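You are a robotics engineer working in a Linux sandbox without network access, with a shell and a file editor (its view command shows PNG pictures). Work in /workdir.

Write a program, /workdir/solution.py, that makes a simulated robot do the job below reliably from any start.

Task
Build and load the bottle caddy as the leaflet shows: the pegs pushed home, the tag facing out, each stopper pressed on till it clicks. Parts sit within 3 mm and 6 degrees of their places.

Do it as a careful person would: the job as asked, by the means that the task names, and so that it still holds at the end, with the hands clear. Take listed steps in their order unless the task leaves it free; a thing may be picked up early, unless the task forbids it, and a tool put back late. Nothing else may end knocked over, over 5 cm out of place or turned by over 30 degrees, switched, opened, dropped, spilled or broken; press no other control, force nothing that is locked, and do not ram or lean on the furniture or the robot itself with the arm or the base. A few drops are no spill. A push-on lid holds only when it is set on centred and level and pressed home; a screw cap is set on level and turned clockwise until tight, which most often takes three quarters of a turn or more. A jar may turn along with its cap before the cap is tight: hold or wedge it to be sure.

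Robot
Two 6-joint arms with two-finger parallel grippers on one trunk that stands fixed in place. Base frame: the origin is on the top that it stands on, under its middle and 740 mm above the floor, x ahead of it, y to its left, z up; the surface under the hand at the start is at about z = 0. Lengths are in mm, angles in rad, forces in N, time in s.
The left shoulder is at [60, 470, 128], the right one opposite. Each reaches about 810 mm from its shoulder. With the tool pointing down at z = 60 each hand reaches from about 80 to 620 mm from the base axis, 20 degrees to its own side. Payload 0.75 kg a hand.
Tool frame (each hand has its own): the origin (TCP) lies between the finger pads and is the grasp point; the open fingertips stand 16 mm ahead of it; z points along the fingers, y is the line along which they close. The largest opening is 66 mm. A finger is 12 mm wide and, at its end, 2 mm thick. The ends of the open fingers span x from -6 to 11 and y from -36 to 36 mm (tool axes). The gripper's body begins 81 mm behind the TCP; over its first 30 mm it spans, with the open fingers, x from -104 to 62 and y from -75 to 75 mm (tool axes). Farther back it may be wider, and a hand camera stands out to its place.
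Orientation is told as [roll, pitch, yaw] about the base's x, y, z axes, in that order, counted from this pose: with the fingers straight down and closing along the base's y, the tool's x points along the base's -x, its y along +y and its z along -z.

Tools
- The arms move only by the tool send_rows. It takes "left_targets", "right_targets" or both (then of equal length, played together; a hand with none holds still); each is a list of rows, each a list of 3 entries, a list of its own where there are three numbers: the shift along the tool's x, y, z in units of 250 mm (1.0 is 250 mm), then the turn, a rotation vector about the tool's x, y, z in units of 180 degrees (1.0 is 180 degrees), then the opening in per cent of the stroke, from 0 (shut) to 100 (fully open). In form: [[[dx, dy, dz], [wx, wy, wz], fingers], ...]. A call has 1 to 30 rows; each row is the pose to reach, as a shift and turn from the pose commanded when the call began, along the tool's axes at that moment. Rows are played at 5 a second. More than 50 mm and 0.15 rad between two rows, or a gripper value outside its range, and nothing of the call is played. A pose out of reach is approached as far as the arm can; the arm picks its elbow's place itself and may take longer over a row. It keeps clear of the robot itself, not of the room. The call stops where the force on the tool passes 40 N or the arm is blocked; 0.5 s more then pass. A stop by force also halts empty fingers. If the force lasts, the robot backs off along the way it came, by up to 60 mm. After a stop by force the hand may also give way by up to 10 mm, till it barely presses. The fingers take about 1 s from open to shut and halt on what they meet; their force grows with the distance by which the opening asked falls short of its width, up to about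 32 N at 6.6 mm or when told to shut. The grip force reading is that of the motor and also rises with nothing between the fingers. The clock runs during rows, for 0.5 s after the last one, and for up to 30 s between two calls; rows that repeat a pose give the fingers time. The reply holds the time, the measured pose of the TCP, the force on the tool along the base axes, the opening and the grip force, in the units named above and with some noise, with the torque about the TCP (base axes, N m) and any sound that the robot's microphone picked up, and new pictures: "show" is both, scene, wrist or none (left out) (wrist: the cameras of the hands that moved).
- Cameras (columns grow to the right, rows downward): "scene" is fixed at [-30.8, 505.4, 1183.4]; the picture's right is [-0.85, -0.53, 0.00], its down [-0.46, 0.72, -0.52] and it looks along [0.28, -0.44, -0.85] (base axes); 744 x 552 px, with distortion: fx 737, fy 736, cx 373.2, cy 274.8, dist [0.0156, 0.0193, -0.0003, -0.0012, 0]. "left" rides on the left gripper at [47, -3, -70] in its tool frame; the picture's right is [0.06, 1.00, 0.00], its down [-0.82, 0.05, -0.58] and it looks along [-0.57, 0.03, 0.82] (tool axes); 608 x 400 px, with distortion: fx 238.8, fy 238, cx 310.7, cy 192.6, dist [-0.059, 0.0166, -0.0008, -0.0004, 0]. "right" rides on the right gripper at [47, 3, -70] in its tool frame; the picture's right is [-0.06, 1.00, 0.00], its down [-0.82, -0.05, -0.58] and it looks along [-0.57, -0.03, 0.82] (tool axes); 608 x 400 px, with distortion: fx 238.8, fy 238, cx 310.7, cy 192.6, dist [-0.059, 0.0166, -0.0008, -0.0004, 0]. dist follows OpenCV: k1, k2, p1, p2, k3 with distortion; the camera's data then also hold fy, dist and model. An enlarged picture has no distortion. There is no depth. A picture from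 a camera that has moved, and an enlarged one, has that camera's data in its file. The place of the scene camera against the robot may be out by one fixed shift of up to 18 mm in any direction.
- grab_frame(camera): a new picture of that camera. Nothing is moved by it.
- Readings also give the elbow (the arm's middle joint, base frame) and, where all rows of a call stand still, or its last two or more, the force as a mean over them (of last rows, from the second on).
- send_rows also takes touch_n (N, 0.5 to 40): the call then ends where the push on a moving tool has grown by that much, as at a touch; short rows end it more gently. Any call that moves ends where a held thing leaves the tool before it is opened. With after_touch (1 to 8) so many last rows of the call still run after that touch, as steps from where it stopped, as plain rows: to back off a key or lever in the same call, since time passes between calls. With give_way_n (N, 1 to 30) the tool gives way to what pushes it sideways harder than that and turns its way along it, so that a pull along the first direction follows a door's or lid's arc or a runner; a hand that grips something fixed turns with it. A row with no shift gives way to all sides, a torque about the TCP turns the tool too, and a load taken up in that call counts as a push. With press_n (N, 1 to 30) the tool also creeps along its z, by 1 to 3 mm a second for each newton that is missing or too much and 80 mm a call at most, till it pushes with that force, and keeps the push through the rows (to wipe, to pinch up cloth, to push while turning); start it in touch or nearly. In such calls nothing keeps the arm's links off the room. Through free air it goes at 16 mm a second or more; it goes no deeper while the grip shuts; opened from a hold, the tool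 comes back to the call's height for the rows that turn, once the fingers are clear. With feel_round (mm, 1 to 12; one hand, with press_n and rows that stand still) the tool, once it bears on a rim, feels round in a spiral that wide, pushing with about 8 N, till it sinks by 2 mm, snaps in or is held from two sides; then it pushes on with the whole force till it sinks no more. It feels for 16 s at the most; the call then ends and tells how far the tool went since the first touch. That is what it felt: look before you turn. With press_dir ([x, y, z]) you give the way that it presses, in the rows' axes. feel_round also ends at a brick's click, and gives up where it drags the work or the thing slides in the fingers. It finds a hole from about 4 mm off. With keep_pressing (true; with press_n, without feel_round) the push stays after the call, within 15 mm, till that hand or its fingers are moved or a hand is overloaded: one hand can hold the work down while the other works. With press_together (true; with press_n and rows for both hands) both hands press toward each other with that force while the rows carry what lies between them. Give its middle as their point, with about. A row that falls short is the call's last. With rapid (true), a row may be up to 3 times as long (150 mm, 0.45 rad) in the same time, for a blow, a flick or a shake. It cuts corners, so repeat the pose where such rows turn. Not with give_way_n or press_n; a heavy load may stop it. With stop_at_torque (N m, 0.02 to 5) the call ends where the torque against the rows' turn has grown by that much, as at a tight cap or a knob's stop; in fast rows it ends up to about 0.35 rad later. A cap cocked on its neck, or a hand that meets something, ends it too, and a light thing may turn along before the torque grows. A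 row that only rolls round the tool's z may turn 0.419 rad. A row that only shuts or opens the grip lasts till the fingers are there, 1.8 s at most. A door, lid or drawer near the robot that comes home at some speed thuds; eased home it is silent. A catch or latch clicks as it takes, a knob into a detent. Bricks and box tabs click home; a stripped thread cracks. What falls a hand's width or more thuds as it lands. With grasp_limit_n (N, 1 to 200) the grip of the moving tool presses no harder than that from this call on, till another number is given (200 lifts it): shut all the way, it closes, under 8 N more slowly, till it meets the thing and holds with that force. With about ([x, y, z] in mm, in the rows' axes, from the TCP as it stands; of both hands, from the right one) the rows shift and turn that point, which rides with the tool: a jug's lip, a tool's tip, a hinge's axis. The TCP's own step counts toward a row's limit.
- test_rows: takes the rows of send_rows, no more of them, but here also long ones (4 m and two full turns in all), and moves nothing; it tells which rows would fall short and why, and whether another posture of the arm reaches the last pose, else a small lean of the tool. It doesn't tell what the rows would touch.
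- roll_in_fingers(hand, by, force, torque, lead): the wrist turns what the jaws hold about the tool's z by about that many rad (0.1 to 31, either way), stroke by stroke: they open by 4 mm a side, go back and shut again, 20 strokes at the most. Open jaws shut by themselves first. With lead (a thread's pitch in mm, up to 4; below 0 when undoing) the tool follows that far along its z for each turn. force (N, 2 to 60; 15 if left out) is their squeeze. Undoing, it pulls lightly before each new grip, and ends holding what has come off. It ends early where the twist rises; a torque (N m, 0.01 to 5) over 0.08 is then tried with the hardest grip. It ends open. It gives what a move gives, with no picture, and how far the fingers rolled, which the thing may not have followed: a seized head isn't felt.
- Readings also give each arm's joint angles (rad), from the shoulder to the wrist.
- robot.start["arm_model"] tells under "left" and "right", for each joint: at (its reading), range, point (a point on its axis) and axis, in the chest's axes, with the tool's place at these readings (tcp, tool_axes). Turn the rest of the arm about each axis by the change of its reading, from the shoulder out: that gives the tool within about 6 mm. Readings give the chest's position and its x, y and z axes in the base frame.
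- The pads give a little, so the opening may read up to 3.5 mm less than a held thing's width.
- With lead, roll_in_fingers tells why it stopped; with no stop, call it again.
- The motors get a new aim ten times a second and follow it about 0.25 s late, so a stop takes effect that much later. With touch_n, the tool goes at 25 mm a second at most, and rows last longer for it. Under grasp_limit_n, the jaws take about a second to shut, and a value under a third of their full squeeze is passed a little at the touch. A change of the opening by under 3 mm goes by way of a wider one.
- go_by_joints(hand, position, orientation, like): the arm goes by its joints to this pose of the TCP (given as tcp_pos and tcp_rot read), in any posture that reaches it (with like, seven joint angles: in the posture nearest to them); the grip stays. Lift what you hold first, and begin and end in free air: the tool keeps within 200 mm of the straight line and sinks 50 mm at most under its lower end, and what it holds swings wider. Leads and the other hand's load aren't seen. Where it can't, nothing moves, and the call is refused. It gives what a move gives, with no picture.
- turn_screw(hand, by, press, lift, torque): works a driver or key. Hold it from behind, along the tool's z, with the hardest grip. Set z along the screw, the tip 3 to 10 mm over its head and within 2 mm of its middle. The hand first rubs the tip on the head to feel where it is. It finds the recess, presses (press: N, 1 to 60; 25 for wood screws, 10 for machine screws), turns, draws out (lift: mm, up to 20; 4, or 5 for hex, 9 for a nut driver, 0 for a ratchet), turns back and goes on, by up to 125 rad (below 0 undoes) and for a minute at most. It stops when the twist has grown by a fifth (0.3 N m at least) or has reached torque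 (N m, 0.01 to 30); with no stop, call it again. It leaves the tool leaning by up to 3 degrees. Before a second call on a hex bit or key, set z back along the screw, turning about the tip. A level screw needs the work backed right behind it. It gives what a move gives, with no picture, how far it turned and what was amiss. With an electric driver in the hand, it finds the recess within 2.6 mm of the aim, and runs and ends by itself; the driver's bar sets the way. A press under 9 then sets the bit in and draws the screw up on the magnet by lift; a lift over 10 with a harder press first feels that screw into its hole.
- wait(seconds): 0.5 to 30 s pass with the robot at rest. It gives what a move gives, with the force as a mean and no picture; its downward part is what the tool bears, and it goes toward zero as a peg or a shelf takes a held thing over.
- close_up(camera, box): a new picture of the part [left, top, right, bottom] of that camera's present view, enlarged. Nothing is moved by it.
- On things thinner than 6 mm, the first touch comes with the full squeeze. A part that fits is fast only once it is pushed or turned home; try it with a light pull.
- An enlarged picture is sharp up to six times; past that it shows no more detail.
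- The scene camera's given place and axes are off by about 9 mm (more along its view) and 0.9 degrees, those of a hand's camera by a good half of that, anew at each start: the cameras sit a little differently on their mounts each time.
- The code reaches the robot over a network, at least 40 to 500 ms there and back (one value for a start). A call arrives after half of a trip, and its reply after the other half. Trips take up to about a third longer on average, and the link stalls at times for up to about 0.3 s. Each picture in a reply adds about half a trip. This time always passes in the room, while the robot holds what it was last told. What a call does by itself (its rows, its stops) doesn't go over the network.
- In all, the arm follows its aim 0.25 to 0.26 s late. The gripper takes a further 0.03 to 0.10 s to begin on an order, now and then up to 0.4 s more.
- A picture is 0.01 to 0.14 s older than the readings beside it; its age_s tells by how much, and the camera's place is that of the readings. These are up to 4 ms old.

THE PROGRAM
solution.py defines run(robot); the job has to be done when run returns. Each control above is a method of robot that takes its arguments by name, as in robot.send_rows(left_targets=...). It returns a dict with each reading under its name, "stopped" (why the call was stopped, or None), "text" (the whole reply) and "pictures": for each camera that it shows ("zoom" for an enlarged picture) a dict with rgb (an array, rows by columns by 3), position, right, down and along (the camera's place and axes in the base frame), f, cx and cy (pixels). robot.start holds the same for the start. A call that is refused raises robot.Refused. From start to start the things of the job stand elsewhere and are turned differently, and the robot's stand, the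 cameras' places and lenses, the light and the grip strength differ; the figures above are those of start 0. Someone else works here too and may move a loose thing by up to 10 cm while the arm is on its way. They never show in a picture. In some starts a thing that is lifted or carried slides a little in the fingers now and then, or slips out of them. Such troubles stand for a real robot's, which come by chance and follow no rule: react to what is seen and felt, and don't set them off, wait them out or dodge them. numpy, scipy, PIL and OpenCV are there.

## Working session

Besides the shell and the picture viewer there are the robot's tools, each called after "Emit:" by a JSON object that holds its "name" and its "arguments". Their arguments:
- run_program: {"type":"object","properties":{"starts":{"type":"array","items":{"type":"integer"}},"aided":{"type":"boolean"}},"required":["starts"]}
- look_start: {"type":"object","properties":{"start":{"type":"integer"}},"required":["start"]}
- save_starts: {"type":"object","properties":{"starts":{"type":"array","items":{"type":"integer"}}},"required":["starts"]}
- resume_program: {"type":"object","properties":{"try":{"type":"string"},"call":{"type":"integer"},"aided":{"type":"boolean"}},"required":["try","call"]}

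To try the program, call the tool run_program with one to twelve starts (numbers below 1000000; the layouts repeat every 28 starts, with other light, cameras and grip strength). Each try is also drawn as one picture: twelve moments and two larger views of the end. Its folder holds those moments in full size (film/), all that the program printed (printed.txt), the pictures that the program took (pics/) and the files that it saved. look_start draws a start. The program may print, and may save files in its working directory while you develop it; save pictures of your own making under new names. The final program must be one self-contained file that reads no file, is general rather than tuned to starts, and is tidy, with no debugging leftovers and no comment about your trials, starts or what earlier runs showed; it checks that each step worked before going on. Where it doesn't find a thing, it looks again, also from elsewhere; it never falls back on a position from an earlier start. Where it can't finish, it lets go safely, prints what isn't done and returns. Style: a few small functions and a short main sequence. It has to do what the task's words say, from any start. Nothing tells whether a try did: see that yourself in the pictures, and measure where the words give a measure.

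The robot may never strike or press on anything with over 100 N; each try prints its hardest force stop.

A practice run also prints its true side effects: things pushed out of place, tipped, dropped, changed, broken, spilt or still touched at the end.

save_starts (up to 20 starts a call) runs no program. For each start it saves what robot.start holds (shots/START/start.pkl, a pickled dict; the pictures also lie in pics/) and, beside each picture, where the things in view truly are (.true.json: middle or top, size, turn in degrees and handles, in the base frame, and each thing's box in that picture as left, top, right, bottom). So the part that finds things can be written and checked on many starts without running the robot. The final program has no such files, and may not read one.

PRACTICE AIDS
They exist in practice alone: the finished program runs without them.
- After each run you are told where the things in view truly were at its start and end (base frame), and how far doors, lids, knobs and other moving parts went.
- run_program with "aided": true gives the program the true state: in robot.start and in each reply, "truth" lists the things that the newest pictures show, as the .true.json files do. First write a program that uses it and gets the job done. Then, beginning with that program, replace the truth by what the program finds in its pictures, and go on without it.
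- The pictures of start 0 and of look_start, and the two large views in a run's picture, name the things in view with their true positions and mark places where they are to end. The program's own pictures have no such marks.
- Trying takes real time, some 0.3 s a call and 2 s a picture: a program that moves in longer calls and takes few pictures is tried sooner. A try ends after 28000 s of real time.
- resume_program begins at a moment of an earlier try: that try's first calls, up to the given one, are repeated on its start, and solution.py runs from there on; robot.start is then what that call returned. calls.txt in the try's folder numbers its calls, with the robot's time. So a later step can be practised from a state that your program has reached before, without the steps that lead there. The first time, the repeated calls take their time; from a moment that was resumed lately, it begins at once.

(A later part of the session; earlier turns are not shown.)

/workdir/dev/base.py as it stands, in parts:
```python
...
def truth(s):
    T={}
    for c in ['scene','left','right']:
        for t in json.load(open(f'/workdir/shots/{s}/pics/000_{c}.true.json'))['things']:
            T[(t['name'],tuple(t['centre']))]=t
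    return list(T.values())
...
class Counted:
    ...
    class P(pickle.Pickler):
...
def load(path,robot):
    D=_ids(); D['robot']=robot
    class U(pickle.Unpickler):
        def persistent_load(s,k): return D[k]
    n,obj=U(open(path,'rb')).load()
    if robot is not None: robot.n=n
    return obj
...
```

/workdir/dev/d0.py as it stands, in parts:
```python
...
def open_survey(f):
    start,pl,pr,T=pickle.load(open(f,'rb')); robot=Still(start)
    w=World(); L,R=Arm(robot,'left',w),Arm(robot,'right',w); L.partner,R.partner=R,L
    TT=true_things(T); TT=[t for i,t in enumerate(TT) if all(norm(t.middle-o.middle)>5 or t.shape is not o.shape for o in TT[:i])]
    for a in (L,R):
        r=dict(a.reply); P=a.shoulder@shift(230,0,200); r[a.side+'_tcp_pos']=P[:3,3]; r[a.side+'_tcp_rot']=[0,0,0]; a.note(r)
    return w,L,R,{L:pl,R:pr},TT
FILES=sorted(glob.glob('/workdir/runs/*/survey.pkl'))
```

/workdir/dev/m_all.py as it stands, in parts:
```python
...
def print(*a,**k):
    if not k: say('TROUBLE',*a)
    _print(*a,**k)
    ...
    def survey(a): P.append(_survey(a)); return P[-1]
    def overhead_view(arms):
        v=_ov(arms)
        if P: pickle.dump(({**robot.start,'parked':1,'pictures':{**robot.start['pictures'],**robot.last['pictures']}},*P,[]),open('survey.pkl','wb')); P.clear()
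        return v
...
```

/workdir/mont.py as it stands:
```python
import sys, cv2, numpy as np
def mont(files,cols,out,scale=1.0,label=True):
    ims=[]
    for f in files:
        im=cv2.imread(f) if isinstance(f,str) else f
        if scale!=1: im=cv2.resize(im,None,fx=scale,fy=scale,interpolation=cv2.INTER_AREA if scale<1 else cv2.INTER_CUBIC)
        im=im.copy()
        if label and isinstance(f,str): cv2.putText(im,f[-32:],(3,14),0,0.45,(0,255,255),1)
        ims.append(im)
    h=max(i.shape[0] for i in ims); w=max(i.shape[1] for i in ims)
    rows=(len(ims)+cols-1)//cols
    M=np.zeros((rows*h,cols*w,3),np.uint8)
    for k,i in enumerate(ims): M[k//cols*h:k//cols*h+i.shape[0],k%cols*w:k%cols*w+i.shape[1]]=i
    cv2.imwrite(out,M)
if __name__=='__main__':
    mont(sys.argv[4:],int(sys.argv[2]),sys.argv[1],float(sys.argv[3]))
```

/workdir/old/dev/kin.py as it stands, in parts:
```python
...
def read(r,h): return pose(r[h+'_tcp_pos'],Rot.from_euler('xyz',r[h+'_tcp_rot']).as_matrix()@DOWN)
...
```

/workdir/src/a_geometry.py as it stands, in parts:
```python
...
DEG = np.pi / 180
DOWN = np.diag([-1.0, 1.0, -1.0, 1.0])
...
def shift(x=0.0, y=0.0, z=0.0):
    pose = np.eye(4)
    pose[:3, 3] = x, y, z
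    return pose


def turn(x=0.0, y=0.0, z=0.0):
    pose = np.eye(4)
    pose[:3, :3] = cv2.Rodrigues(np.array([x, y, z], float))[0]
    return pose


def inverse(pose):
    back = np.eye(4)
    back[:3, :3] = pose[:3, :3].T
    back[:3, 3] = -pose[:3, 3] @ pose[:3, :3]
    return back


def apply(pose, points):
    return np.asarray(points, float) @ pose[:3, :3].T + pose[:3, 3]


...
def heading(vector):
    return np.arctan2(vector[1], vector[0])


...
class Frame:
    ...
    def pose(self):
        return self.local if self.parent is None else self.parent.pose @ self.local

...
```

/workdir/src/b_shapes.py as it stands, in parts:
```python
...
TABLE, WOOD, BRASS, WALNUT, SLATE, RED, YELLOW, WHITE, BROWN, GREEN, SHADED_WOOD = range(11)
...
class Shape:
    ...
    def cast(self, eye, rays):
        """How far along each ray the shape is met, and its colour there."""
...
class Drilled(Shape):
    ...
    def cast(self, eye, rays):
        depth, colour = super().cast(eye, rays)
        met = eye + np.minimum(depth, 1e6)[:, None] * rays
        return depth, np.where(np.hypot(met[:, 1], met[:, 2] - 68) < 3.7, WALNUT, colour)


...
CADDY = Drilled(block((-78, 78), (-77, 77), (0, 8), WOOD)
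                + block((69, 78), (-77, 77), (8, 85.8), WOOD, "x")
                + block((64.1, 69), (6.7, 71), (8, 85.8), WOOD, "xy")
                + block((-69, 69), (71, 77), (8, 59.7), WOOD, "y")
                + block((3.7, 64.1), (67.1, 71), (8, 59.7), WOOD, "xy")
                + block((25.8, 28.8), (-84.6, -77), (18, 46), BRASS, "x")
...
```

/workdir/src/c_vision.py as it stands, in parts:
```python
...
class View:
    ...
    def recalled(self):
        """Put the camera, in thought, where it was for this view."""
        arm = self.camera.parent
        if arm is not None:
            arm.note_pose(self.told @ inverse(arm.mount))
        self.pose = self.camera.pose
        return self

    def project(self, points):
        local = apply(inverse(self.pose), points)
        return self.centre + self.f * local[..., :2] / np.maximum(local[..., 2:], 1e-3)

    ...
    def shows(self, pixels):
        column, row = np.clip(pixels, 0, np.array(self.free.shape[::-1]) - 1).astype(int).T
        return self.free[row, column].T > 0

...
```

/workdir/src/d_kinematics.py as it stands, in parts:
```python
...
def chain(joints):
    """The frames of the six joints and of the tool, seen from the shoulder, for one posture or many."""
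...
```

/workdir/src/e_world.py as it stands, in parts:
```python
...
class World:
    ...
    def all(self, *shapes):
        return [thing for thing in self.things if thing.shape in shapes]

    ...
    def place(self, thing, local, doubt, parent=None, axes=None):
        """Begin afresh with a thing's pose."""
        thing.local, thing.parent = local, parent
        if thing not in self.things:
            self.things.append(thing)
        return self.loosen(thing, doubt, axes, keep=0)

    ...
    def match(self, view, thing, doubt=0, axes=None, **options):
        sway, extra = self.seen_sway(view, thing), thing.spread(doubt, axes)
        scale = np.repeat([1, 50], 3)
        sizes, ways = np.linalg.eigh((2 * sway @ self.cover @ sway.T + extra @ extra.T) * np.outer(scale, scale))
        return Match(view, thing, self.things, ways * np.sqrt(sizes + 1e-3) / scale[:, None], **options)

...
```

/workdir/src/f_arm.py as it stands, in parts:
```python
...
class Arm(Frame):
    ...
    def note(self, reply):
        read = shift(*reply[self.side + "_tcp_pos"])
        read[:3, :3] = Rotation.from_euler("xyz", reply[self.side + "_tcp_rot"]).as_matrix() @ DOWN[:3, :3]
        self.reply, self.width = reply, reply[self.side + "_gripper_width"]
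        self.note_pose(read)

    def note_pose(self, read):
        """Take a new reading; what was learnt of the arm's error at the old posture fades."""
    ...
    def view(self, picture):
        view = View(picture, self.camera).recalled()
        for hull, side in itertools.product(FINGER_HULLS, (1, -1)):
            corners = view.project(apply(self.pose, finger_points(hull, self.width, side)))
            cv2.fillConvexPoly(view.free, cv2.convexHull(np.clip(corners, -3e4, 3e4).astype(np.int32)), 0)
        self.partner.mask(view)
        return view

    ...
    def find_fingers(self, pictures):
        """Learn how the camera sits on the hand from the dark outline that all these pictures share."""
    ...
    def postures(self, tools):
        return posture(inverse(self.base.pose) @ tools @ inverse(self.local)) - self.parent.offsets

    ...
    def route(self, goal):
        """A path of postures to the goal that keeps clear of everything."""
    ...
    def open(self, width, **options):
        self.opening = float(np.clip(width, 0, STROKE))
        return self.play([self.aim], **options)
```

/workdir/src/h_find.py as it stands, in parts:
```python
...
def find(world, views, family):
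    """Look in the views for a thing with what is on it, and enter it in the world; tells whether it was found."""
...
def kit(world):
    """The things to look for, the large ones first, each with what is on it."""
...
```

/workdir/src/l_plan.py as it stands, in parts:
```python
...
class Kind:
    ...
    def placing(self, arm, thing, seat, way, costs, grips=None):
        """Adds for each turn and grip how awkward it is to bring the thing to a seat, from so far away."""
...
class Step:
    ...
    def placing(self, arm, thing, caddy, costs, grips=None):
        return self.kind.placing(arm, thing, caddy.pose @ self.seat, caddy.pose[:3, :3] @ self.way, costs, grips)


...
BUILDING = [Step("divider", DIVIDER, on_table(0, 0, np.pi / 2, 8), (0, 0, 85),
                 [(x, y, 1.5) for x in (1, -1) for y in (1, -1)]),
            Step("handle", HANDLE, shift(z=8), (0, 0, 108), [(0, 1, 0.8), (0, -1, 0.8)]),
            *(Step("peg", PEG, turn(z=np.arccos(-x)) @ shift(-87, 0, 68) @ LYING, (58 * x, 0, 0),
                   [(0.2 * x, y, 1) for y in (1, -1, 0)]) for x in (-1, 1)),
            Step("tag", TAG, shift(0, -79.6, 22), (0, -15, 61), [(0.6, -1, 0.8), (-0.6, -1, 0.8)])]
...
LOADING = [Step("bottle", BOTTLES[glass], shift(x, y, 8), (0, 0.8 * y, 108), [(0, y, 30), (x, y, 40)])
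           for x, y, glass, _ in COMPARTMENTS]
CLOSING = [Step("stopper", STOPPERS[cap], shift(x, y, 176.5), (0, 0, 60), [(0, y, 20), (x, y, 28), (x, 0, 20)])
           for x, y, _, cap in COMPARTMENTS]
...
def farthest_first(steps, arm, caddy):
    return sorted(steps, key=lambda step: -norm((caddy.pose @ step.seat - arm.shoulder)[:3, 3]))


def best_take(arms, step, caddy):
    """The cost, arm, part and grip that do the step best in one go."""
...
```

View /workdir/v/a.png

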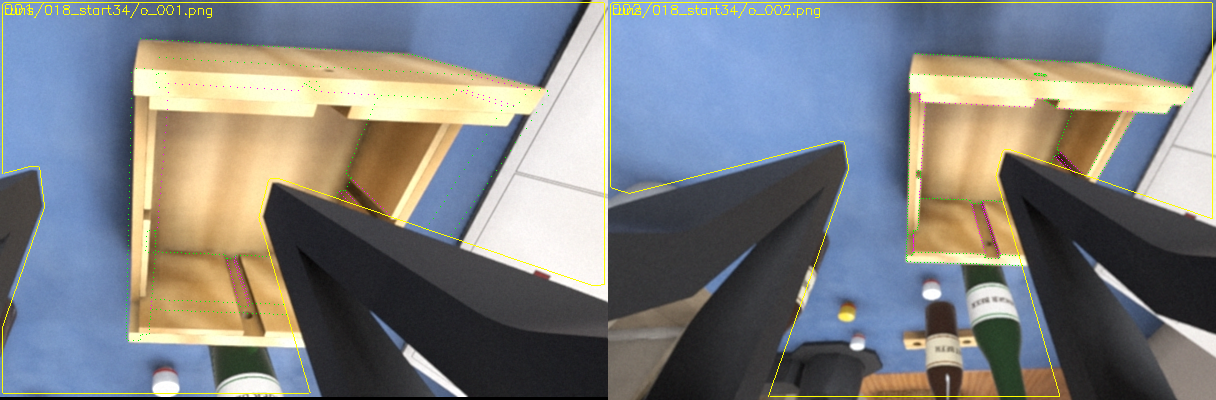

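```bash
cd /workdir && cat dev/d0.py dev/d4.py dev/fake.py; ls runs/018_start34 | head -30; python3 -c "
exec(open('dev/base.py').read())
for n,p,m in pickle.load(open('runs/018_start34/stock.pkl','rb')):
    if n=='caddy': print(m,heading(p[:3,0])/DEG)
for t in truth(6):
    if 'caddy' in t['name']: print(t)
"
```

```text
exec(open('/workdir/dev/base.py').read())
class Still:
    def __init__(s,start): s.start=start
def open_survey(f):
    start,pl,pr,T=pickle.load(open(f,'rb')); robot=Still(start)
    w=World(); L,R=Arm(robot,'left',w),Arm(robot,'right',w); L.partner,R.partner=R,L
    TT=true_things(T); TT=[t for i,t in enumerate(TT) if all(norm(t.middle-o.middle)>5 or t.shape is not o.shape for o in TT[:i])]
    for a in (L,R):
        r=dict(a.reply); P=a.shoulder@shift(230,0,200); r[a.side+'_tcp_pos']=P[:3,3]; r[a.side+'_tcp_rot']=[0,0,0]; a.note(r)
    return w,L,R,{L:pl,R:pr},TT
FILES=sorted(glob.glob('/workdir/runs/*/survey.pkl'))
exec(open('/workdir/dev/d0.py').read())
exec(open('/workdir/dev/m_common.py').read())
for k in sys.argv[1:]:
    f=FILES[int(k)] if k.isdigit() else k; w,L,R,pics,TT=open_survey(f); t0=time.time(); log=[]; start=L.robot.start; V=[]
    survey=lambda a:pics[a]
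    def overhead_view(arms,real=globals().setdefault('_ov',overhead_view)):
        L.robot.grab_frame=lambda camera:start; old=[a.reply for a in arms]
        if 'parked' not in start: [a.note(start) for a in arms]
        v=real(arms); [a.note(r) for a,r in zip(arms,old)]; return v
    def search(arms,views,fam,tries,real=globals().setdefault('_se',search)):
        V[:]=views; ok=real(arms,views,fam,0); log.append('%s %.1f%s'%(fam[0].name[:2],MERIT[0],'' if ok else ' MISSING')); return True
    take_stock([L,R]); E=errors(w,TT)
    print(f[-22:-11],'%.0fs'%(time.time()-t0),*log,'| mean %.1f'%np.mean([e[1] for e in E]),*['%s %.0f/%.0f'%(n[:3],d,a) for n,d,a in E if d>6 or 3<a and n!='block'],flush=True)
    ims=[overlay(v.recalled(),w.things[5:],w.things)[:300] for v in V[:14]]
    cv2.imwrite(f'v/s{k if k.isdigit() else ""}.png',np.vstack([np.hstack([ims[i],ims[i+7]]) for i in range(7)]))
    if os.environ.get('VEC'):
        print(*[(t.name[:3],*t.middle[:2].round().astype(int).tolist(),(t.middle-min([o for o in TT if o.shape is t.shape],key=lambda o:norm(o.middle-t.middle)).middle)[:2].round(1).tolist()) for t in w.all(STAND,CADDY,PEG,*BOTTLES.values())]); print(*[(a.parent.offsets/DEG,tw(inverse(a.mount)@a.camera.local),tw(inverse(a.shoulder)@a.base.local)) for a in (L,R)],sep='\n')
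class Fake:
    """kinematic stand-in: perfect arms, no pictures"""
    class Refused(Exception): pass
    def __init__(s,n):
        s.start=pickle.load(open(f'/workdir/shots/{n}/start.pkl','rb')); s.start['truth']=truth(n)
        s.r=dict(s.start); s.P={h:readpose(s.r,h) for h in('left','right')}; s.calls=0; s.rows=0
    def send_rows(s,**k):
        s.calls+=1
        for h in s.P:
            rows=k.get(h+'_targets')
            if rows:
                s.rows+=len(rows); last=s.P[h]
                for r in rows:
                    T=s.P[h]@from_twist(np.r_[np.array(r[0])*250,np.array(r[1])*np.pi]); d=to_twist(inverse(last)@T); last=T
                    assert norm(d[:3])<50 and norm(d[3:])<.15,d
                s.P[h]=T; s.r=dict(s.r); s.r[h+'_tcp_pos']=T[:3,3]; s.r[h+'_tcp_rot']=Rotation.from_matrix((T@DOWN)[:3,:3]).as_euler('xyz'); s.r[h+'_gripper_width']=rows[-1][2]*.66
        s.r['stopped']=None; s.r['text']=''; s.r['pictures']={}
        return s.r
calls.txt
ck.txt
film
film.png
log.txt
o_001.png
o_002.png
o_003.png
o_004.png
o_005.png
o_006.png
o_007.png
o_008.png
o_009.png
o_010.png
o_011.png
o_012.png
o_013.png
o_014.png
o_015.png
o_016.png
o_017.png
o_018.png
o_019.png
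o_020.png
o_021.png
pics
printed.txt
solution.py
step0.ck
[378.41  52.74  42.86] -8.570867187422369
{'name': 'bottle caddy', 'centre': [384.0, 53.0, 43.0], 'size': [156.0, 162.0, 86.0], 'yaw': 81.0, 'tilt': 0, 'foot_top_z': [0.0, 86.0], 'box': [469, -22, 639, 156]}
```

```bash
cd /workdir && cat > dev/d7.py <<'E'
exec(open('/workdir/dev/d0.py').read())
exec(open('/workdir/dev/m_common.py').read())
print(len(FILES))
for k in sys.argv[1:]:
    f=FILES[int(k)] if k.isdigit() else k; w,L,R,pics,TT=open_survey(f); start=L.robot.start
    s=int(f.split('start')[1].split('/')[0]); ty=[t for t in truth(s%28) if 'caddy' in t['name']][0]['yaw']
    views=[]
    for a in (L,R):
        a.find_fingers(pics[a]); views+=[a.view(p) for p in pics[a]]; a.note(a.reply)
    L.robot.grab_frame=lambda camera:start; old=[a.reply for a in (L,R)]
    if 'parked' not in start: [a.note(start) for a in (L,R)]
    views.append(overhead_view([L,R])); [a.note(r) for a,r in zip((L,R),old)]
    fam=kit(w); find(w,views,fam[0]); find(w,views,fam[1]); c=fam[1][0]; base=c.local; out=[]
    k0=round((ty*DEG-heading(base[:3,0]))/(np.pi/2))%4
    for j in range(4):
        c.local=base@turn(z=(k0+j)*np.pi/2); yes=n=sh=ct=0
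        for v in views:
            px=v.recalled().project(apply(c.local,CADDY.points[CADDY.points[:,1]<-78])); px=np.round(px[v.shows(px)]).astype(int)
            cs,rs=px[v.cast(px,w.things)[1]==BRASS].T; yes+=(v.votes[rs,cs,BRASS]>0).sum(); n+=len(cs)
            m=w.match(v,c,(2,2,0,0,0,1)); sh+=m.share*m.count; ct+=m.count
        out.append('%d/%d %.2f'%(yes,n,sh/ct))
    print(f[-22:-11],'yaw',ty,'first guess off',k0,'|',' | '.join(out),flush=True)
E
python3 -c "
import glob;print(len(glob.glob('runs/*/survey.pkl')))"; (python3 dev/d7.py 0 2 4 6 8 10 12 14 16 18 20 22 24 26 > /tmp/a 2>&1 & python3 dev/d7.py 1 3 5 7 9 11 13 15 17 19 21 23 25 27 > /tmp/b 2>&1; wait); cat /tmp/a /tmp/b | grep -v '^ '
```

```text
22
22
/010_start2 yaw -97.0 first guess off 0 | 95/246 0.85 | 0/555 0.40 | 0/1049 0.75 | 0/604 0.39
011_start16 yaw -100.0 first guess off 0 | 286/955 0.83 | 0/618 0.37 | 0/430 0.79 | 0/553 0.39
/011_start7 yaw -116.0 first guess off 0 | 324/898 0.84 | 0/744 0.38 | 0/576 0.79 | 0/695 0.37
014_start13 yaw -97.0 first guess off 2 | 378/1116 0.84 | 0/714 0.40 | 0/256 0.82 | 0/736 0.40
014_start22 yaw -78.0 first guess off 0 | 133/584 0.84 | 0/774 0.37 | 0/681 0.79 | 0/621 0.39
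015_start29 yaw 178.0 first guess off 0 | 351/686 0.85 | 0/393 0.46 | 0/751 0.80 | 0/931 0.38
015_start42 yaw 145.0 first guess off 0 | 313/807 0.87 | 0/981 0.38 | 0/641 0.82 | 2/290 0.38
017_start30 yaw -97.0 first guess off 0 | 95/250 0.85 | 0/475 0.40 | 0/1041 0.74 | 0/610 0.40
017_start57 yaw 178.0 first guess off 0 | 336/656 0.85 | 0/398 0.46 | 0/735 0.79 | 0/946 0.39
018_start28 yaw 67.0 first guess off 0 | 123/603 0.85 | 0/680 0.39 | 0/948 0.78 | 0/756 0.40
018_start33 yaw -97.0 first guess off 0 | 97/273 0.86 | 0/628 0.38 | 0/1029 0.77 | 0/640 0.38
Traceback (most recent call last):
IndexError: list index out of range
22
/010_start7 yaw -116.0 first guess off 0 | 307/878 0.84 | 0/739 0.38 | 0/587 0.79 | 0/676 0.37
/011_start3 yaw -108.0 first guess off 0 | 124/527 0.86 | 0/629 0.39 | 0/678 0.79 | 0/662 0.40
/014_start1 yaw 178.0 first guess off 0 | 408/738 0.85 | 1/400 0.48 | 0/719 0.80 | 0/898 0.40
014_start14 yaw 145.0 first guess off 2 | 350/774 0.88 | 0/781 0.38 | 0/670 0.81 | 0/296 0.40
014_start23 yaw -138.0 first guess off 0 | 221/708 0.86 | 2/420 0.36 | 0/623 0.82 | 0/753 0.36
015_start41 yaw -97.0 first guess off 2 | 235/1040 0.84 | 0/771 0.40 | 0/250 0.82 | 0/662 0.39
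015_start51 yaw -138.0 first guess off 0 | 327/717 0.87 | 1/427 0.38 | 0/603 0.83 | 0/631 0.39
017_start49 yaw 37.0 first guess off 0 | 387/810 0.86 | 0/613 0.43 | 0/372 0.83 | 0/642 0.41
017_start69 yaw -97.0 first guess off 2 | 249/991 0.86 | 0/673 0.38 | 0/274 0.83 | 0/653 0.39
018_start32 yaw 121.0 first guess off 0 | 171/606 0.83 | 0/631 0.37 | 0/784 0.77 | 0/575 0.38
018_start34 yaw 81.0 first guess off 0 | 0/79 0.83 | 0/670 0.41 | 0/1297 0.74 | 0/701 0.39
Traceback (most recent call last):
IndexError: list index out of range
```

```bash
cd /workdir && sed -n '/^== 4/,$p' runs/018_start28/log.txt | cut -c1-150; rm -f v/a.png; python3 mont.py v/a.png 2 1 runs/018_start28/o_057.png runs/018_start28/o_058.png runs/018_start28/o_071.png runs/018_start28/o_072.png
```

```text
== 4 tag 247 cpu 66
SHIFT_CADDY right [-71. 59. 85.] [-25. 15. 19.]
TAKE right caddy [298. -17. 43.] c248
o55 c252 caddy 0.97 /253 s0.7 [ 0.4 -0. -0.5 0. 0.1 0.1]  
settle 1.0 in 0
c255 F [1. 2. 7.] 
c256 F [ 5. 14. 1.] 
c257 F [ 4. 13. -0.] 
o56 c259 caddy 0.98 /305 s0.4 [-1.4 -0.5 0. 0. 0.1 -1. ]  
TAKE left tag [290. 212. 38.] c260
o57 c264 tag 0.93 0.91 0.87 /115 s6.0 [-0.8 0.3 0. 2. 0.4 0.5] NOT SEEN 
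LOOK_FOR tag [290. 212. 38.] c264
o58 c266 stand 0.48 /380 s1.1 [ 5.1 0.9 -0.6 -0.3 -0. 0.6] NOT SEEN 
o58 c266 tag 0.73 /114 s2.4 [ 6.3 0.1 0.7 0.8 0.3 -2.5]  
o59 c266 stand 0.95 /445 s4.7 [ 5.5 0.9 -0.3 -0. -0.1 2.2] NOT SEEN 
o59 c266 tag 0.75 /101 s2.3 [ 4.1 0.4 -0.2 0.2 -0.1 0.8]  
found stand [343. 216. 15.] 0.71 2
TROUBLE tag: the tag was not where it had been
TAKE left tag [289. 216. 38.] c269
o60 c272 tag 0.77 0.82 0.82 /124 s3.7 [ 5.6 0.7 0.1 1.2 -0.2 2.1]  
settle 0.8 in 1
c276 F [ 4. -7. -0.] 
o61 c278 tag 0.95 /112 s0.6 [-0.3 0. 0.8 0.2 -0.3 -0.1]  rel [ 208.6 128. 18.6 -0. 0.6 -162.5]
o62 c281 caddy 0.92 /245 s0.7 [ 0.2 0.1 -0.7 -0. 0. -0. ]  
o63 c284 caddy 0.91 /154 s0.3 [-0.2 0.7 -0. -0. -0. 0.1]  
o63 c284 tag 1.00 /118 s2.4 [ 3.4 -0.6 -0.9 -0.5 -0.1 -0.2]  rel [ 4.6 -19.6 65.8 -0.7 -0. -0.2]
o64 c285 caddy 0.93 /253 s1.1 [ 1.3 -0.1 0.1 0. -0.1 -0. ]  
o64 c285 tag 0.93 /117 s1.6 [-0.4 0.2 0.5 0.1 -0.2 0.3]  rel [ 6.8 -19.3 65.8 -0.6 -0.1 0. ]
settle 0.8 in 1
c289 F [ 13. -16. 0.] rel [ 1.7 0.4 25. 1.8 -0.4 0.4]
c290 F [ 1. -2. 1.] rel [ 0.5 1.9 18.8 1.6 -0.1 0.3]
o65 c291 caddy 0.93 /114 s0.6 [ 0.9 0.9 0. 0. -0.1 0.4]  
o65 c291 tag 1.00 /49 s1.2 [ 0.1 -0.3 -0.6 0. 0.4 -0.5]  rel [-0.9 1. 18.7 1.5 0.3 -0.3]
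o66 c292 caddy 0.97 /94 s1.3 [ 0.2 -0.3 0.1 -0.3 -0. 0. ]  
o66 c292 tag 0.98 /63 s1.3 [-0.1 0.2 -0. 0.3 -0.3 0.1]  rel [ 1.5 1.2 17.9 1.9 0.4 -0.3]
c293 F [ 2. -4. 5.] rel [ 0.8 1.5 4.9 1.5 0.6 -0.1]
c294 F [ 1. -2. 1.] rel [ 1.1 1.2 4.6 1.5 0.5 -0. ]
o67 c296 caddy 0.89 /140 s3.1 [ 0.5 0.2 0.1 0. -0.1 0.2]  
o67 c296 tag 1.00 /64 s2.1 [ 0.2 -0.4 -5.9 1.6 0.1 0.3]  
RESULT tag [-0.2 -0.2 0.1 1. -0.1 0.4] [] []
== 5 bottle 296 cpu 75
TAKE right green bottle [ 355. -321. 89.] c297
o68 c301 bottle 0.91 /87 s2.1 [ 1.1 -1.6 1.2 -0.3 0. -0.2]  
settle 0.8 in 2
c306 F [2. 2. 0.] 
o69 c308 bottle 1.00 /33 s1.3 [ 0.2 -0.5 2.1 0.3 -0. -0. ]  rel [-324.4 -128.4 15.5 0.3 0.3 -7.4]
o70 c312 caddy 0.77 0.76 /216 s1.0 [-0.3 -0.1 -0.2 0.1 0.1 0.2]  
o71 c315 caddy 0.79 0.78 /257 s1.0 [-0.2 -0.2 -0.3 -0.1 0.2 0.2]  
o71 c315 bottle 0.06 0.22 0.21 /190 s1.5 [-4.5 16.5 -5. 5.2 1.4 0.4] NOT SEEN rel [ -4.5 -32.6 108.5 -0.5 0.4 -0.7]
o72 c316 caddy 0.80 /211 s0.5 [-0.2 -0.1 -0.1 0. 0.1 -0.1]  
o72 c316 bottle 0.45 0.68 0.58 /28 s1.9 [-3.7 -4.2 -7.1 0.4 1.3 0.5]  rel [ -9.6 -32. 101.5 0.9 0.6 -0.1]
settle 0.7 in 1
o73 c319 caddy 0.62 0.62 /359 s1.2 [-3.4 9. -0.4 0.1 0. 3.7]  
o73 c319 bottle 0.05 0.55 0.91 /195 s1.5 [ 5.4 57.7 9.7 18.7 -1.4 -0.1]  rel [ 54.1 10.2 100.7 7.4 -17.1 -3.5]
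TROUBLE bottle: the right arm can't reach there
TROUBLE bottle: the right arm can't reach there
TROUBLE bottle: the right arm can't reach there
TROUBLE bottle: the right arm can't reach there
TROUBLE bottle: the right arm can't reach there
TROUBLE bottle: the right arm can't reach there
TROUBLE bottle: the right arm can't reach there
TROUBLE Stopped, as too many attempts went wrong. Not done: bottle, bottle, bottle, bottle, stopper, stopper, stopper, stopper.
SET_ASIDE
PUT_DOWN right green bottle [ 214. -207. 0.] 1.0
o74 c330 bottle 0.21 0.91 /149 s2.1 [ 1.1 31.5 1.5 11.5 -1.2 -0.6]  rel [-239.4 11.8 29.1 -10.8 -3.6 -9.9]
c332 F [ 5. 10. 1.] rel [-244.7 41.5 -5.3 0.1 -0.6 -9.1]
c333 F [5. 9. 3.] rel [-243.8 40.9 -4.6 -0. -1. -9.4]
== end 337 cpu 80
```

View /workdir/v/a.png

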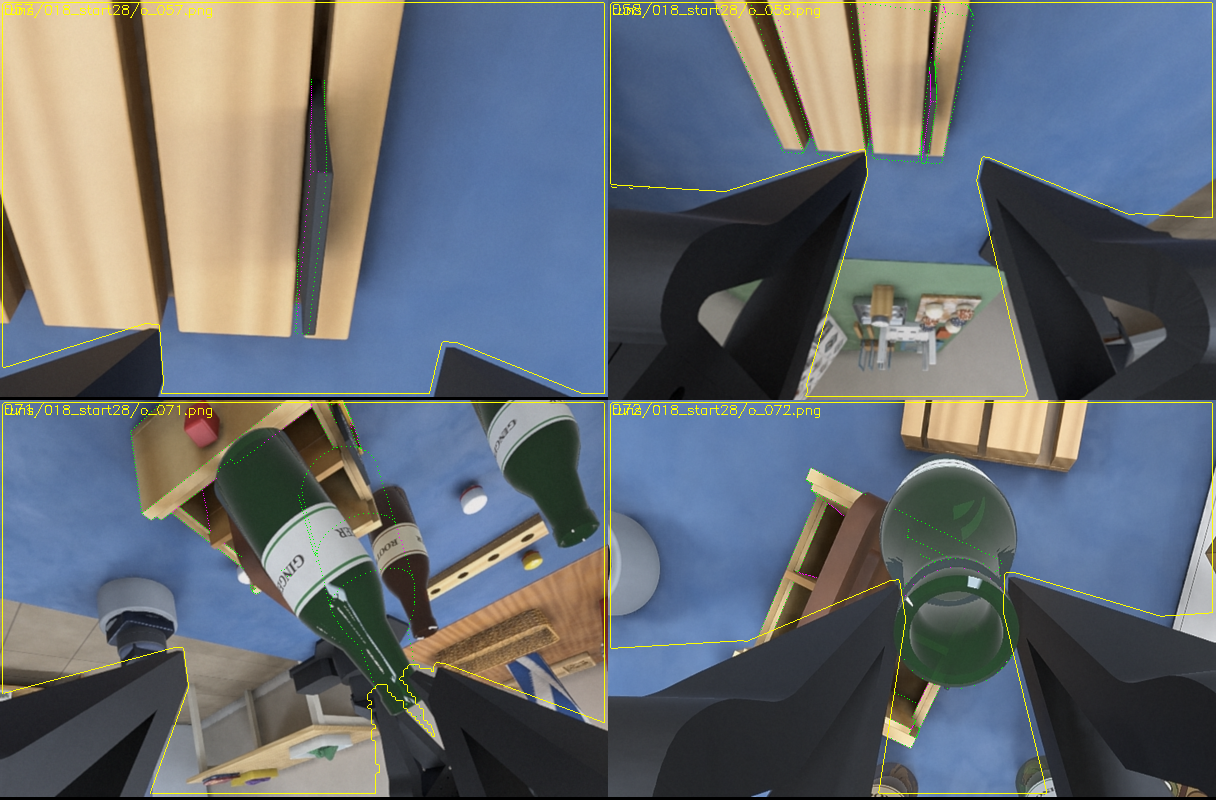

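```bash
cd /workdir && sed -n '305,322p' runs/018_start28/calls.txt | cut -c1-400; cat runs/018_start28/printed.txt | head; grep -n "bottle" runs/018_start33/log.txt | grep -E "[0-9]\.[0-9]{2} [0-9]\.[0-9]{2}" | grep rel | cut -c1-150 | head -20
```

```text
305 570.5 s send_rows
306 572.0 s send_rows
307 573.5 s send_rows
308 573.8 s close_up
309 581.2 s send_rows
310 587.9 s send_rows
311 590.1 s send_rows
312 590.3 s close_up
313 595.6 s send_rows
314 598.4 s send_rows
315 598.6 s close_up
316 599.6 s close_up
317 602.3 s send_rows
318 603.5 s send_rows
319 603.7 s close_up
320 605.5 s send_rows
321 606.4 s send_rows
322 607.3 s send_rows
tag: the tag was not where it had been
bottle: the right arm can't reach there
bottle: the right arm can't reach there
bottle: the right arm can't reach there
bottle: the right arm can't reach there
bottle: the right arm can't reach there
bottle: the right arm can't reach there
bottle: the right arm can't reach there
Stopped, as too many attempts went wrong. Not done: bottle, bottle, bottle, bottle, stopper, stopper, stopper, stopper.
203:o62 c264 bottle 0.67 0.66 0.65 /98 s1.5 [-3.2 0.2 -0.3 0.1 2. -0. ]  rel [167.7 325.3 9.5 -2. -1.3 -12. ]
206:o64 c270 bottle 0.24 0.43 0.90 /185 s1.6 [-30.6 -5.2 3.4 -0.9 11.4 -0.2]  rel [ 24.8 49.8 113.9 7. -9. -0.8]
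```

```bash
cd /workdir && cat > dev/t4.py <<'E'
exec(open('/workdir/dev/base.py').read())
for f in sys.argv[1:]:
    arms,parts=load(f,None); w=arms[0].world; c,=w.all(CADDY)
    for s,p in zip(BUILDING+LOADING+CLOSING,parts): s.part=p
    st=[s for s in farthest_first(LOADING,arms[1],c) if not s.part][0]
    cost,a,t,g=best_take(arms,st,c); print(f,cost,a.side,t.middle,'lean',np.arccos(-g[2,2])/DEG)
    def put(a,T): a.note_pose(a.shoulder@chain(a.postures(T))[6])
    put(a.partner,a.partner.shoulder@shift(230,0,200)@DOWN); put(a,shift(z=25)@t.pose@g); w.place(t,inverse(g),0,a); a.width=28; a.opening=0
    costs=st.placing(a,t,c,np.zeros(1),inverse(t.local)[None])[:,0]
    S=(c.pose@shift(*st.way)@st.seat@st.kind.turns@inverse(t.local))[costs.argmin()]
    for k in range(4):
        t0=time.time(); R=[a.joints]+a.route(a.postures(S)); P=chain(np.concatenate([np.linspace(p,q,12) for p,q in zip(R,R[1:])]))[6]@t.local
        print(len(R),'%.1fs'%(time.time()-t0),(np.arccos(P[:,2,2])/DEG).max().round(),P[:,2,3].max().round())
E
python3 dev/t4.py runs/018_start28/step5.ck runs/018_start33/step5.ck runs/018_start32/step5.ck
```

```text
runs/018_start28/step5.ck 1.6009040896853068 right [ 354.81 -321.26   89.16] lean 29.99999999999999
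4 0.6s 55.0 193.0
4 0.2s 53.0 128.0
4 0.4s 60.0 172.0
4 1.0s 76.0 319.0
runs/018_start33/step5.ck 1.603285132458437 right [ 212.63 -195.98   89.67] lean 29.99999999999999
4 0.9s 45.0 157.0
4 0.3s 67.0 235.0
4 0.5s 56.0 254.0
4 0.8s 81.0 394.0
runs/018_start32/step5.ck 2.236541512386992 left [ 255.64 -162.67   89.33] lean 45.0
4 0.3s 25.0 136.0
4 0.7s 18.0 186.0
4 0.2s 26.0 93.0
4 0.3s 21.0 173.0
```

```bash
cd /workdir && sed -n '/^== 5/,$p' runs/018_start32/log.txt | cut -c1-135 | grep -v caddy | head -75;  sed -n '/^== 5/,$p' runs/018_start33/log.txt | cut -c1-135 | head -32
```

```text
== 5 bottle 271 cpu 73
TAKE left green bottle [ 256. -163. 89.] c272
o60 c276 bottle 0.61 0.64 0.62 /86 s1.0 [-0.5 -0.1 0.4 0.2 0.2 0.1]  
settle 0.5 in 0
c279 F [-3. 8. 0.] 
o61 c281 bottle 0.67 0.64 0.67 /61 s0.9 [ 2.3 0.8 0.5 -0.1 -0.4 0. ]  rel [-241.7 118.8 15.7 -0.5 -0.9 11.8]
o63 c286 bottle 0.94 /194 s1.9 [-0.1 0.7 -1. 1. 0. -0.4]  rel [ 0.4 -30.4 109.6 -0.5 -0.7 -0.4]
settle 0.4 in 1
o64 c289 bottle 0.91 /190 s0.6 [-0.3 -0.6 0.5 0.1 -0. -0. ]  rel [-1.2 0.3 90.5 0. 0. -0.4]
settle 1.4 in 3
o65 c294 bottle 0.92 /193 s0.6 [-0.2 -0.7 0.1 -0. -0.1 0. ]  rel [ 0.6 0.7 84.1 -0. -0.2 0.6]
settle 0.4 in 2
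o66 c298 bottle 0.92 /164 s0.5 [-0.1 -0.7 0. -0.4 0.1 0.1]  rel [ 0.2 -0.2 34.6 0. 0.2 0.4]
settle 0.5 in 1
o67 c301 bottle 0.79 0.83 0.81 /152 s2.1 [ 4.6 10.7 -0.4 4.4 -1.8 -1.7]  rel [ 0.1 -0. 5.9 0.4 0. -0.1]
settle 0.9 in 0
c303 F [ 6. -2. 8.] rel [-2.8 1.6 2.2 0.3 0.4 0.3]
c304 F [ 2. -2. 3.] rel [-2.1 0.5 1.2 -0. 0.4 -0. ]
o68 c306 bottle 0.82 0.81 /160 s2.2 [ 2.3 1.3 -0.9 -0.5 -0.3 0. ]  
RESULT green bottle [-0.7 -0.6 1.3 -0.8 0.2 0.4] [] []
== 6 bottle 306 cpu 77
TAKE right brown bottle [ 489. -148. 89.] c307
o69 c311 bottle 0.88 /179 s0.9 [ 0.4 0.1 0.6 0.2 -0.1 -0.1]  
settle 0.9 in 0
c314 F [-0. -1. 3.] 
o70 c316 bottle 0.81 0.81 0.80 /154 s0.3 [ 0.4 -0.2 0.2 0.4 0. -0. ]  rel [-226.7 -102.7 9.1 1.2 0.5 -10.5]
o72 c321 bottle 0.77 0.77 0.77 /184 s0.7 [ 0.7 0.2 0.8 -0.1 -0.2 0. ]  rel [ 0.4 -26. 111.1 0. 0.2 0.1]
settle 0.8 in 2
o73 c325 bottle 0.84 0.84 0.85 /201 s0.4 [ 0.5 -0.5 -0.7 0.1 0.2 0.1]  rel [ 0.7 -0.7 92.4 0.1 0.1 -0.5]
settle 0.8 in 0
o74 c327 bottle 0.86 0.85 0.85 /201 s0.5 [ 0.7 -0.2 -0.2 0. -0.1 -0. ]  rel [ 0.6 0. 82. 0.2 0.4 -0. ]
settle 0.7 in 0
o75 c329 bottle 0.79 0.78 0.78 /161 s0.9 [-1.2 1.2 0.8 0.5 0.6 0.1]  rel [ 0.6 -0.4 35.9 -0.3 -0.6 0.1]
settle 0.3 in 1
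o76 c332 bottle 0.72 0.80 0.79 /147 s2.2 [ 5.9 -3. 0.3 -1.4 -3. -0.8]  rel [ 0.5 -0.6 6.1 -0.4 -0.1 0.2]
settle 0.3 in 1
c335 F [1. 4. 8.] rel [ 2.1 -3.4 3.7 -0.4 -0.5 0.2]
c336 F [1. 3. 2.] rel [ 1.8 -4. 3.6 -0.6 -0.5 0.2]
o77 c338 bottle 0.78 0.76 /149 s1.9 [ 1.9 -0.4 -1.1 -0.4 -1.2 -0. ]  
RESULT brown bottle [-0.4 3.1 3.2 -0.1 -0.8 0.2] [] []
PRESS_DOWN
settle 0.4 in 2
o79 c361 bottle 0.80 0.81 /121 s0.2 [ 0. 0.3 -2.5 0.5 0.5 0. ]  
RESULT brown bottle [-0.4 3.2 1.1 0.3 -0.2 0.2] [] []
== 7 bottle 361 cpu 82
TAKE right brown bottle [ 388. -132. 89.] c362
o80 c365 bottle 0.90 /178 s1.0 [ 0.1 -0.3 0.7 -0.1 -0.2 -0.1]  
settle 0.7 in 0
c368 F [-4. -2. -1.] 
o81 c370 bottle 0.86 /138 s0.3 [-1. 0.2 0.2 0.1 0.2 0. ]  rel [-250.1 -79.6 11.8 1. 0.1 2.1]
o83 c375 bottle 0.77 0.76 0.75 /204 s0.9 [ 1.1 -1.8 -0.1 -0.6 -0.2 -0.1]  rel [ -0.9 32.2 108.8 -0.2 0.3 -0.1]
settle 0.5 in 3
o84 c380 bottle 0.73 0.74 0.73 /186 s1.3 [ 0.3 1.4 1.1 -0. 0.1 0. ]  rel [ 1.8 0.9 90.4 0.1 -0.1 0.7]
settle 1.2 in 3
o85 c385 bottle 0.73 0.73 0.73 /190 s0.9 [-0.2 0.2 0.4 -0.2 0.1 -0. ]  rel [-0.8 0.3 84.8 0.1 0.3 -0.3]
settle 0.9 in 0
o86 c387 bottle 0.76 0.75 0.74 /155 s1.8 [0.2 2.5 1.6 0.6 0.1 0.2]  rel [ 1.6 1.6 34.5 0.6 0.1 0.4]
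settle 0.9 in 0
o87 c389 bottle 0.82 0.82 0.84 /118 s0.4 [-0.2 1.6 0.9 0.4 0.2 0.2]  rel [ 0.9 1.8 6.1 0.4 -0.3 0.1]
settle 0.3 in 1
c392 F [1. 4. 4.] rel [ 0.3 -0.1 3.9 -0.1 -0.3 -0.1]
c393 F [-2. -6. -2.] rel [ 0.1 0.2 4. 0.1 -0.3 -0.3]
o88 c395 bottle 0.75 0.76 /141 s0.7 [-1.9 1.1 0.9 0.4 0.7 0. ]  
RESULT brown bottle [-1.5 0.7 5. 0.2 0.4 -0.1] [] []
PRESS_DOWN
settle 0.6 in 1
o90 c416 bottle 0.86 0.84 /145 s3.9 [-1. -4.6 -0.8 -0.5 -1.2 -0. ]  
RESULT brown bottle [-2.7 -3.8 4.2 -0.1 -0.7 -0.1] [] []
PRESS_DOWN
settle 0.7 in 1
o92 c434 bottle 0.80 0.82 /153 s0.8 [ 2.2 -1.2 -0.2 -0.4 -1. -0. ]  
RESULT brown bottle [-2.4 -4.4 3.9 -0.2 -0.8 -0.1] [] []
PRESS_DOWN
settle 0.8 in 2
TROUBLE bottle: the brown bottle doesn't go home
== 5 bottle 254 cpu 71
TAKE right green bottle [ 503. -197. 89.] c255
o61 c259 bottle 0.79 0.79 0.79 /111 s1.7 [-0.6 -1.1 0.4 -0.4 -0.2 -0. ]  
settle 0.5 in 0
c262 F [-8. -6. -0.] 
o62 c264 bottle 0.67 0.66 0.65 /98 s1.5 [-3.2 0.2 -0.3 0.1 2. -0. ]  rel [167.7 325.3 9.5 -2. -1.3 -12. ]
o63 c267 caddy 0.00 0.00 /0 s0.0 [0. 0. 0. 0. 0. 0.] NOT SEEN 
o64 c270 caddy 0.85 0.85 /229 s0.4 [ 0.2 1.4 -0.2 0. -0. 0.3]  
o64 c270 bottle 0.24 0.43 0.90 /185 s1.6 [-30.6 -5.2 3.4 -0.9 11.4 -0.2]  rel [ 24.8 49.8 113.9 7. -9. -0.8]
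settle 0.9 in 1
o65 c273 caddy 0.99 /276 s0.4 [ 0.1 -0.1 -0.3 -0. 0. 0.1]  
o65 c273 bottle 0.91 /192 s0.2 [ 0. -0.1 -0.2 -0.1 0. -0. ]  rel [ 0.5 0.1 87.7 -0.1 -0.7 0.1]
settle 0.5 in 0
o66 c275 caddy 0.98 /285 s0.3 [ 0.1 -0.1 -0.1 -0. -0. -0. ]  
o66 c275 bottle 0.94 /192 s0.4 [ 0.1 0.4 -0.3 0.1 -0. 0. ]  rel [-0.7 -0.7 84.3 -0.1 0. 0.1]
settle 0.7 in 1
o67 c278 caddy 0.99 /292 s0.3 [ 0. 0. 0.1 -0. -0. -0. ]  
o67 c278 bottle 0.95 /151 s1.4 [ 1.1 -1.7 1.2 -0.4 -0.3 -0.2]  rel [-2.1 1.5 36.6 0.4 0.8 -0.2]
settle 1.1 in 3
o68 c283 caddy 0.99 /303 s0.3 [ 0.1 -0. 0. -0. -0. -0. ]  
o68 c283 bottle 0.93 /110 s0.9 [-0.3 -1.3 0.3 -0.5 0.2 -0.2]  rel [-0.2 2.3 5.9 0.5 -0.2 -0.3]
settle 1.0 in 3
c288 F [ 0. -1. 4.] rel [-3.3 -1.7 4. -0.4 0.7 -0.2]
c289 F [-0. -1. 3.] rel [-2.3 -2.8 1.8 -0.3 0.5 0.2]
o69 c291 caddy 0.97 /303 s0.3 [-0. -0. -0.1 -0. 0. -0. ]  
o69 c291 bottle 0.90 /143 s3.3 [-3.9 -0.1 -2.1 -0.6 0.4 -0. ]  
RESULT green bottle [-0. -0.3 2.2 -0.5 -0.3 -0.2] [] []
PRESS_DOWN
o70 c294 caddy 0.90 /241 s0.6 [ 0.5 -0.2 0.1 -0.2 -0. -0. ]  
settle 0.5 in 1
o71 c311 caddy 0.00 0.00 0.00 /0 s0.0 [0. 0. 0. 0. 0. 0.] NOT SEEN 
o72 c316 caddy 0.97 /398 s0.5 [-0.1 0.3 -0.2 0.1 -0. 0.1]  
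```

```bash
cd /workdir && rm -f v/a.png; python3 mont.py v/a.png 2 1.2 runs/018_start32/o_084.png runs/018_start32/o_088.png runs/018_start32/o_090.png runs/018_start33/o_069.png
```

```text
(no output)
```

View /workdir/v/a.png

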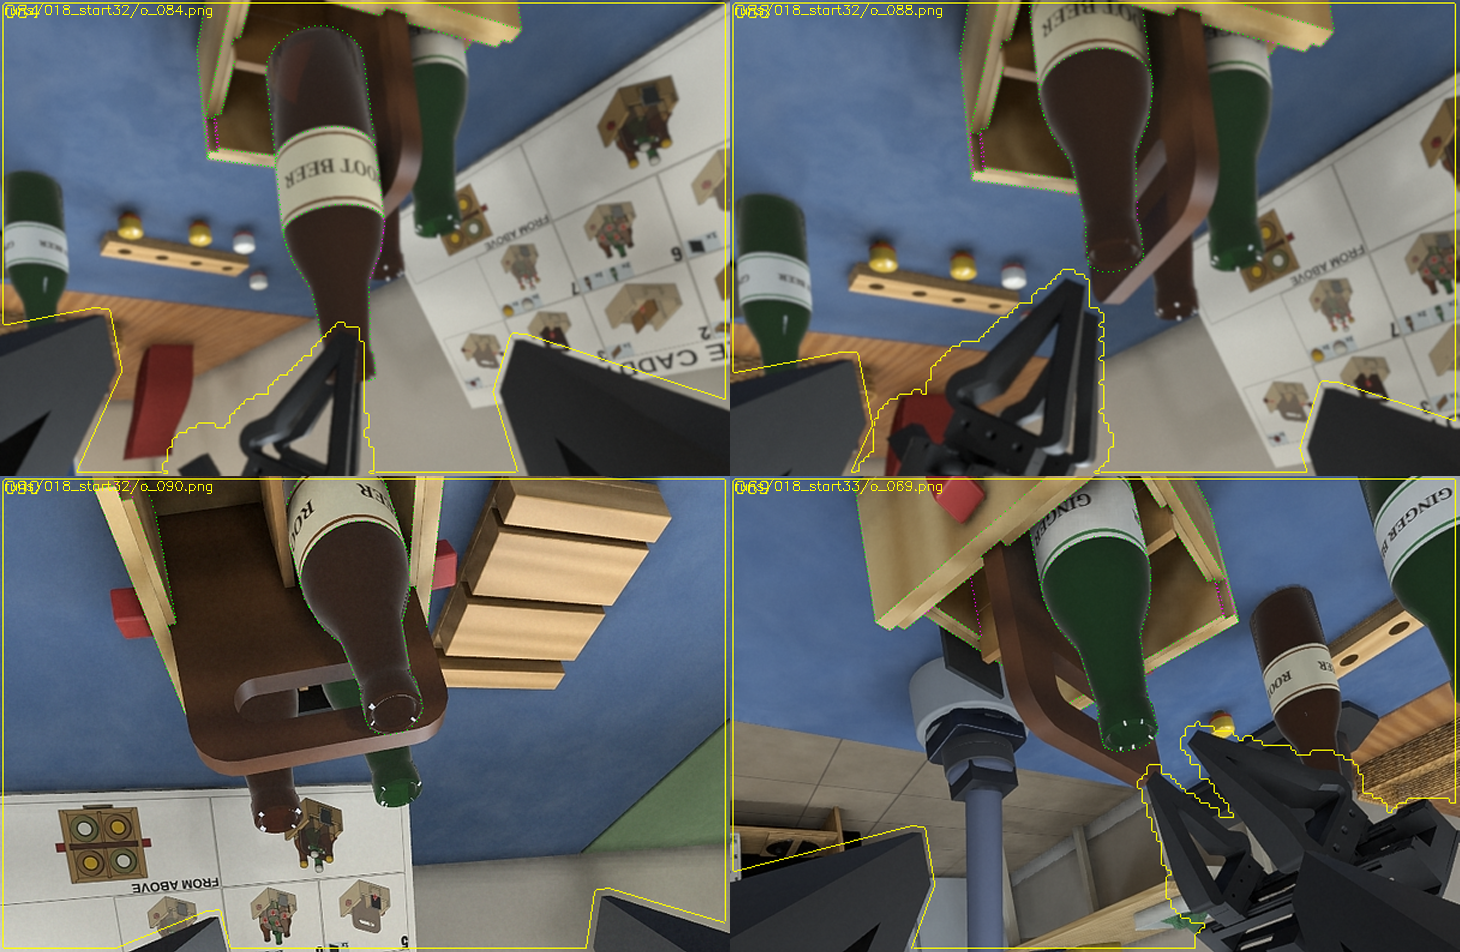

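```bash
cd /workdir && ls runs/018_start32/pics | tail -42 | tr '\n' ' '; echo; ls runs/018_start33/pics | tail -30 | tr '\n' ' '; cat runs/018_start32/ck.txt | tail -3; cat runs/018_start32/pics/$(ls runs/018_start32/pics | grep zoom.*json | tail -1); for d in runs/01[1-7]*; do echo $d $(grep -c "bottle" $d/log.txt) $(grep -c "stopper" $d/log.txt) $(ls $d/*.ck 2>/dev/null| wc -l); done 2>/dev/null | awk '$2>3'; grep -E "^o[0-9]+ .*bottle" runs/018_start32/log.txt | tail -22 | cut -c1-100
```

```text
736_zoom.json 736_zoom.png 739_zoom.json 739_zoom.png 743_zoom.json 743_zoom.png 760_zoom.json 760_zoom.png 763_zoom.json 763_zoom.png 765_zoom.json 765_zoom.png 783_zoom.json 783_zoom.png 786_zoom.json 786_zoom.png 790_zoom.json 790_zoom.png 803_zoom.json 803_zoom.png 806_zoom.json 806_zoom.png 809_zoom.json 809_zoom.png 826_zoom.json 826_zoom.png 829_zoom.json 829_zoom.png 831_zoom.json 831_zoom.png 845_zoom.json 845_zoom.png 848_zoom.json 848_zoom.png 851_zoom.json 851_zoom.png 867_zoom.json 867_zoom.png 870_zoom.json 870_zoom.png 873_zoom.json 873_zoom.png 
668_zoom.json 668_zoom.png 671_zoom.json 671_zoom.png 674_zoom.json 674_zoom.png 688_zoom.json 688_zoom.png 691_zoom.json 691_zoom.png 695_zoom.json 695_zoom.png 712_zoom.json 712_zoom.png 715_zoom.json 715_zoom.png 717_zoom.json 717_zoom.png 733_zoom.json 733_zoom.png 737_zoom.json 737_zoom.png 740_zoom.json 740_zoom.png 752_zoom.json 752_zoom.png 755_zoom.json 755_zoom.png 758_zoom.json 758_zoom.png step5 271
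step6 306
step7 361
{"position": [202.0, 139.7, 307.1], "right": [0.8555, 0.5177, -0.0111], "down": [0.3406, -0.5464, 0.7652], "along": [0.3901, -0.6584, -0.6438], "f": 435.8, "cx": 202.8, "cy": 370.9, "age_s": 0.04}runs/011_start3 6 0 5
runs/015_start42 6 0 6
runs/015_start51 4 0 4
runs/017_start69 4 0 5
o87 c389 bottle 0.82 0.82 0.84 /118 s0.4 [-0.2 1.6 0.9 0.4 0.2 0.2]  rel [ 0.9 1.8 6.1 0.4 -0.3 0.1]
o88 c395 bottle 0.75 0.76 /141 s0.7 [-1.9 1.1 0.9 0.4 0.7 0. ]  
o90 c416 bottle 0.86 0.84 /145 s3.9 [-1. -4.6 -0.8 -0.5 -1.2 -0. ]  
o92 c434 bottle 0.80 0.82 /153 s0.8 [ 2.2 -1.2 -0.2 -0.4 -1. -0. ]  
o94 c462 bottle 0.66 0.64 /132 s1.5 [ 1. -0.2 1. -1.1 0.8 -0. ]  
o96 c481 bottle 0.80 0.78 /164 s1.5 [-0.5 -0.8 -2.4 1.1 -0.8 0. ]  
o98 c500 bottle 0.84 0.84 /167 s1.1 [-1.1 0.3 0.3 0.4 0.8 0. ]  
o100 c522 bottle 0.60 0.63 /87 s0.7 [ 0.6 1.9 4.7 -2.2 0.7 -0. ]  
o102 c541 bottle 0.84 0.78 /170 s2.8 [-1.1 -1.7 -5. 2. -0.5 -0. ]  
o104 c565 bottle 0.82 0.82 /130 s1.1 [ 3.2 -1.4 -1.4 -0.7 -1. -0. ]  
o106 c587 bottle 0.75 0.72 /159 s1.6 [ 0.3 1.9 2.9 0.2 0.3 -0. ]  
o108 c610 bottle 0.81 0.80 /166 s3.9 [ 2.5 -1.3 1.8 -0.5 -3.8 -0. ]  
o110 c632 bottle 0.86 /139 s1.4 [ 0. -0.5 -3.5 0.3 1.1 -0. ]  
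o112 c653 bottle 0.76 0.73 /90 s2.5 [-1.7 0.5 1.2 -1.1 2.1 0. ]  
o114 c671 bottle 0.83 0.84 /145 s0.3 [-0.2 -0. -0.7 1.6 -1. 0. ]  
o116 c690 bottle 0.85 0.87 /140 s0.3 [ 0.6 -0.3 -1.9 0. 0.1 -0. ]  
o118 c713 bottle 0.74 0.73 /130 s1.3 [ 0.4 0.1 1.3 -1.1 0.9 -0. ]  
o120 c736 bottle 0.82 0.85 /169 s1.1 [ 3.3 -0.7 1.1 0.7 -3.3 -0. ]  
o122 c755 bottle 0.81 0.82 /147 s0.8 [ 1.9 -1.2 -2. -0.7 -0.6 -0. ]  
o124 c778 bottle 0.74 0.73 /135 s3.8 [-3.3 0.3 0. -0.3 3.1 0. ]  
o126 c796 bottle 0.87 /137 s1.7 [ 0. 0.6 -2.5 1.6 -0.6 -0. ]  
o128 c818 bottle 0.79 0.84 /158 s1.5 [ 4.3 -1.5 1. -1.1 -2.7 -0. ]  
```

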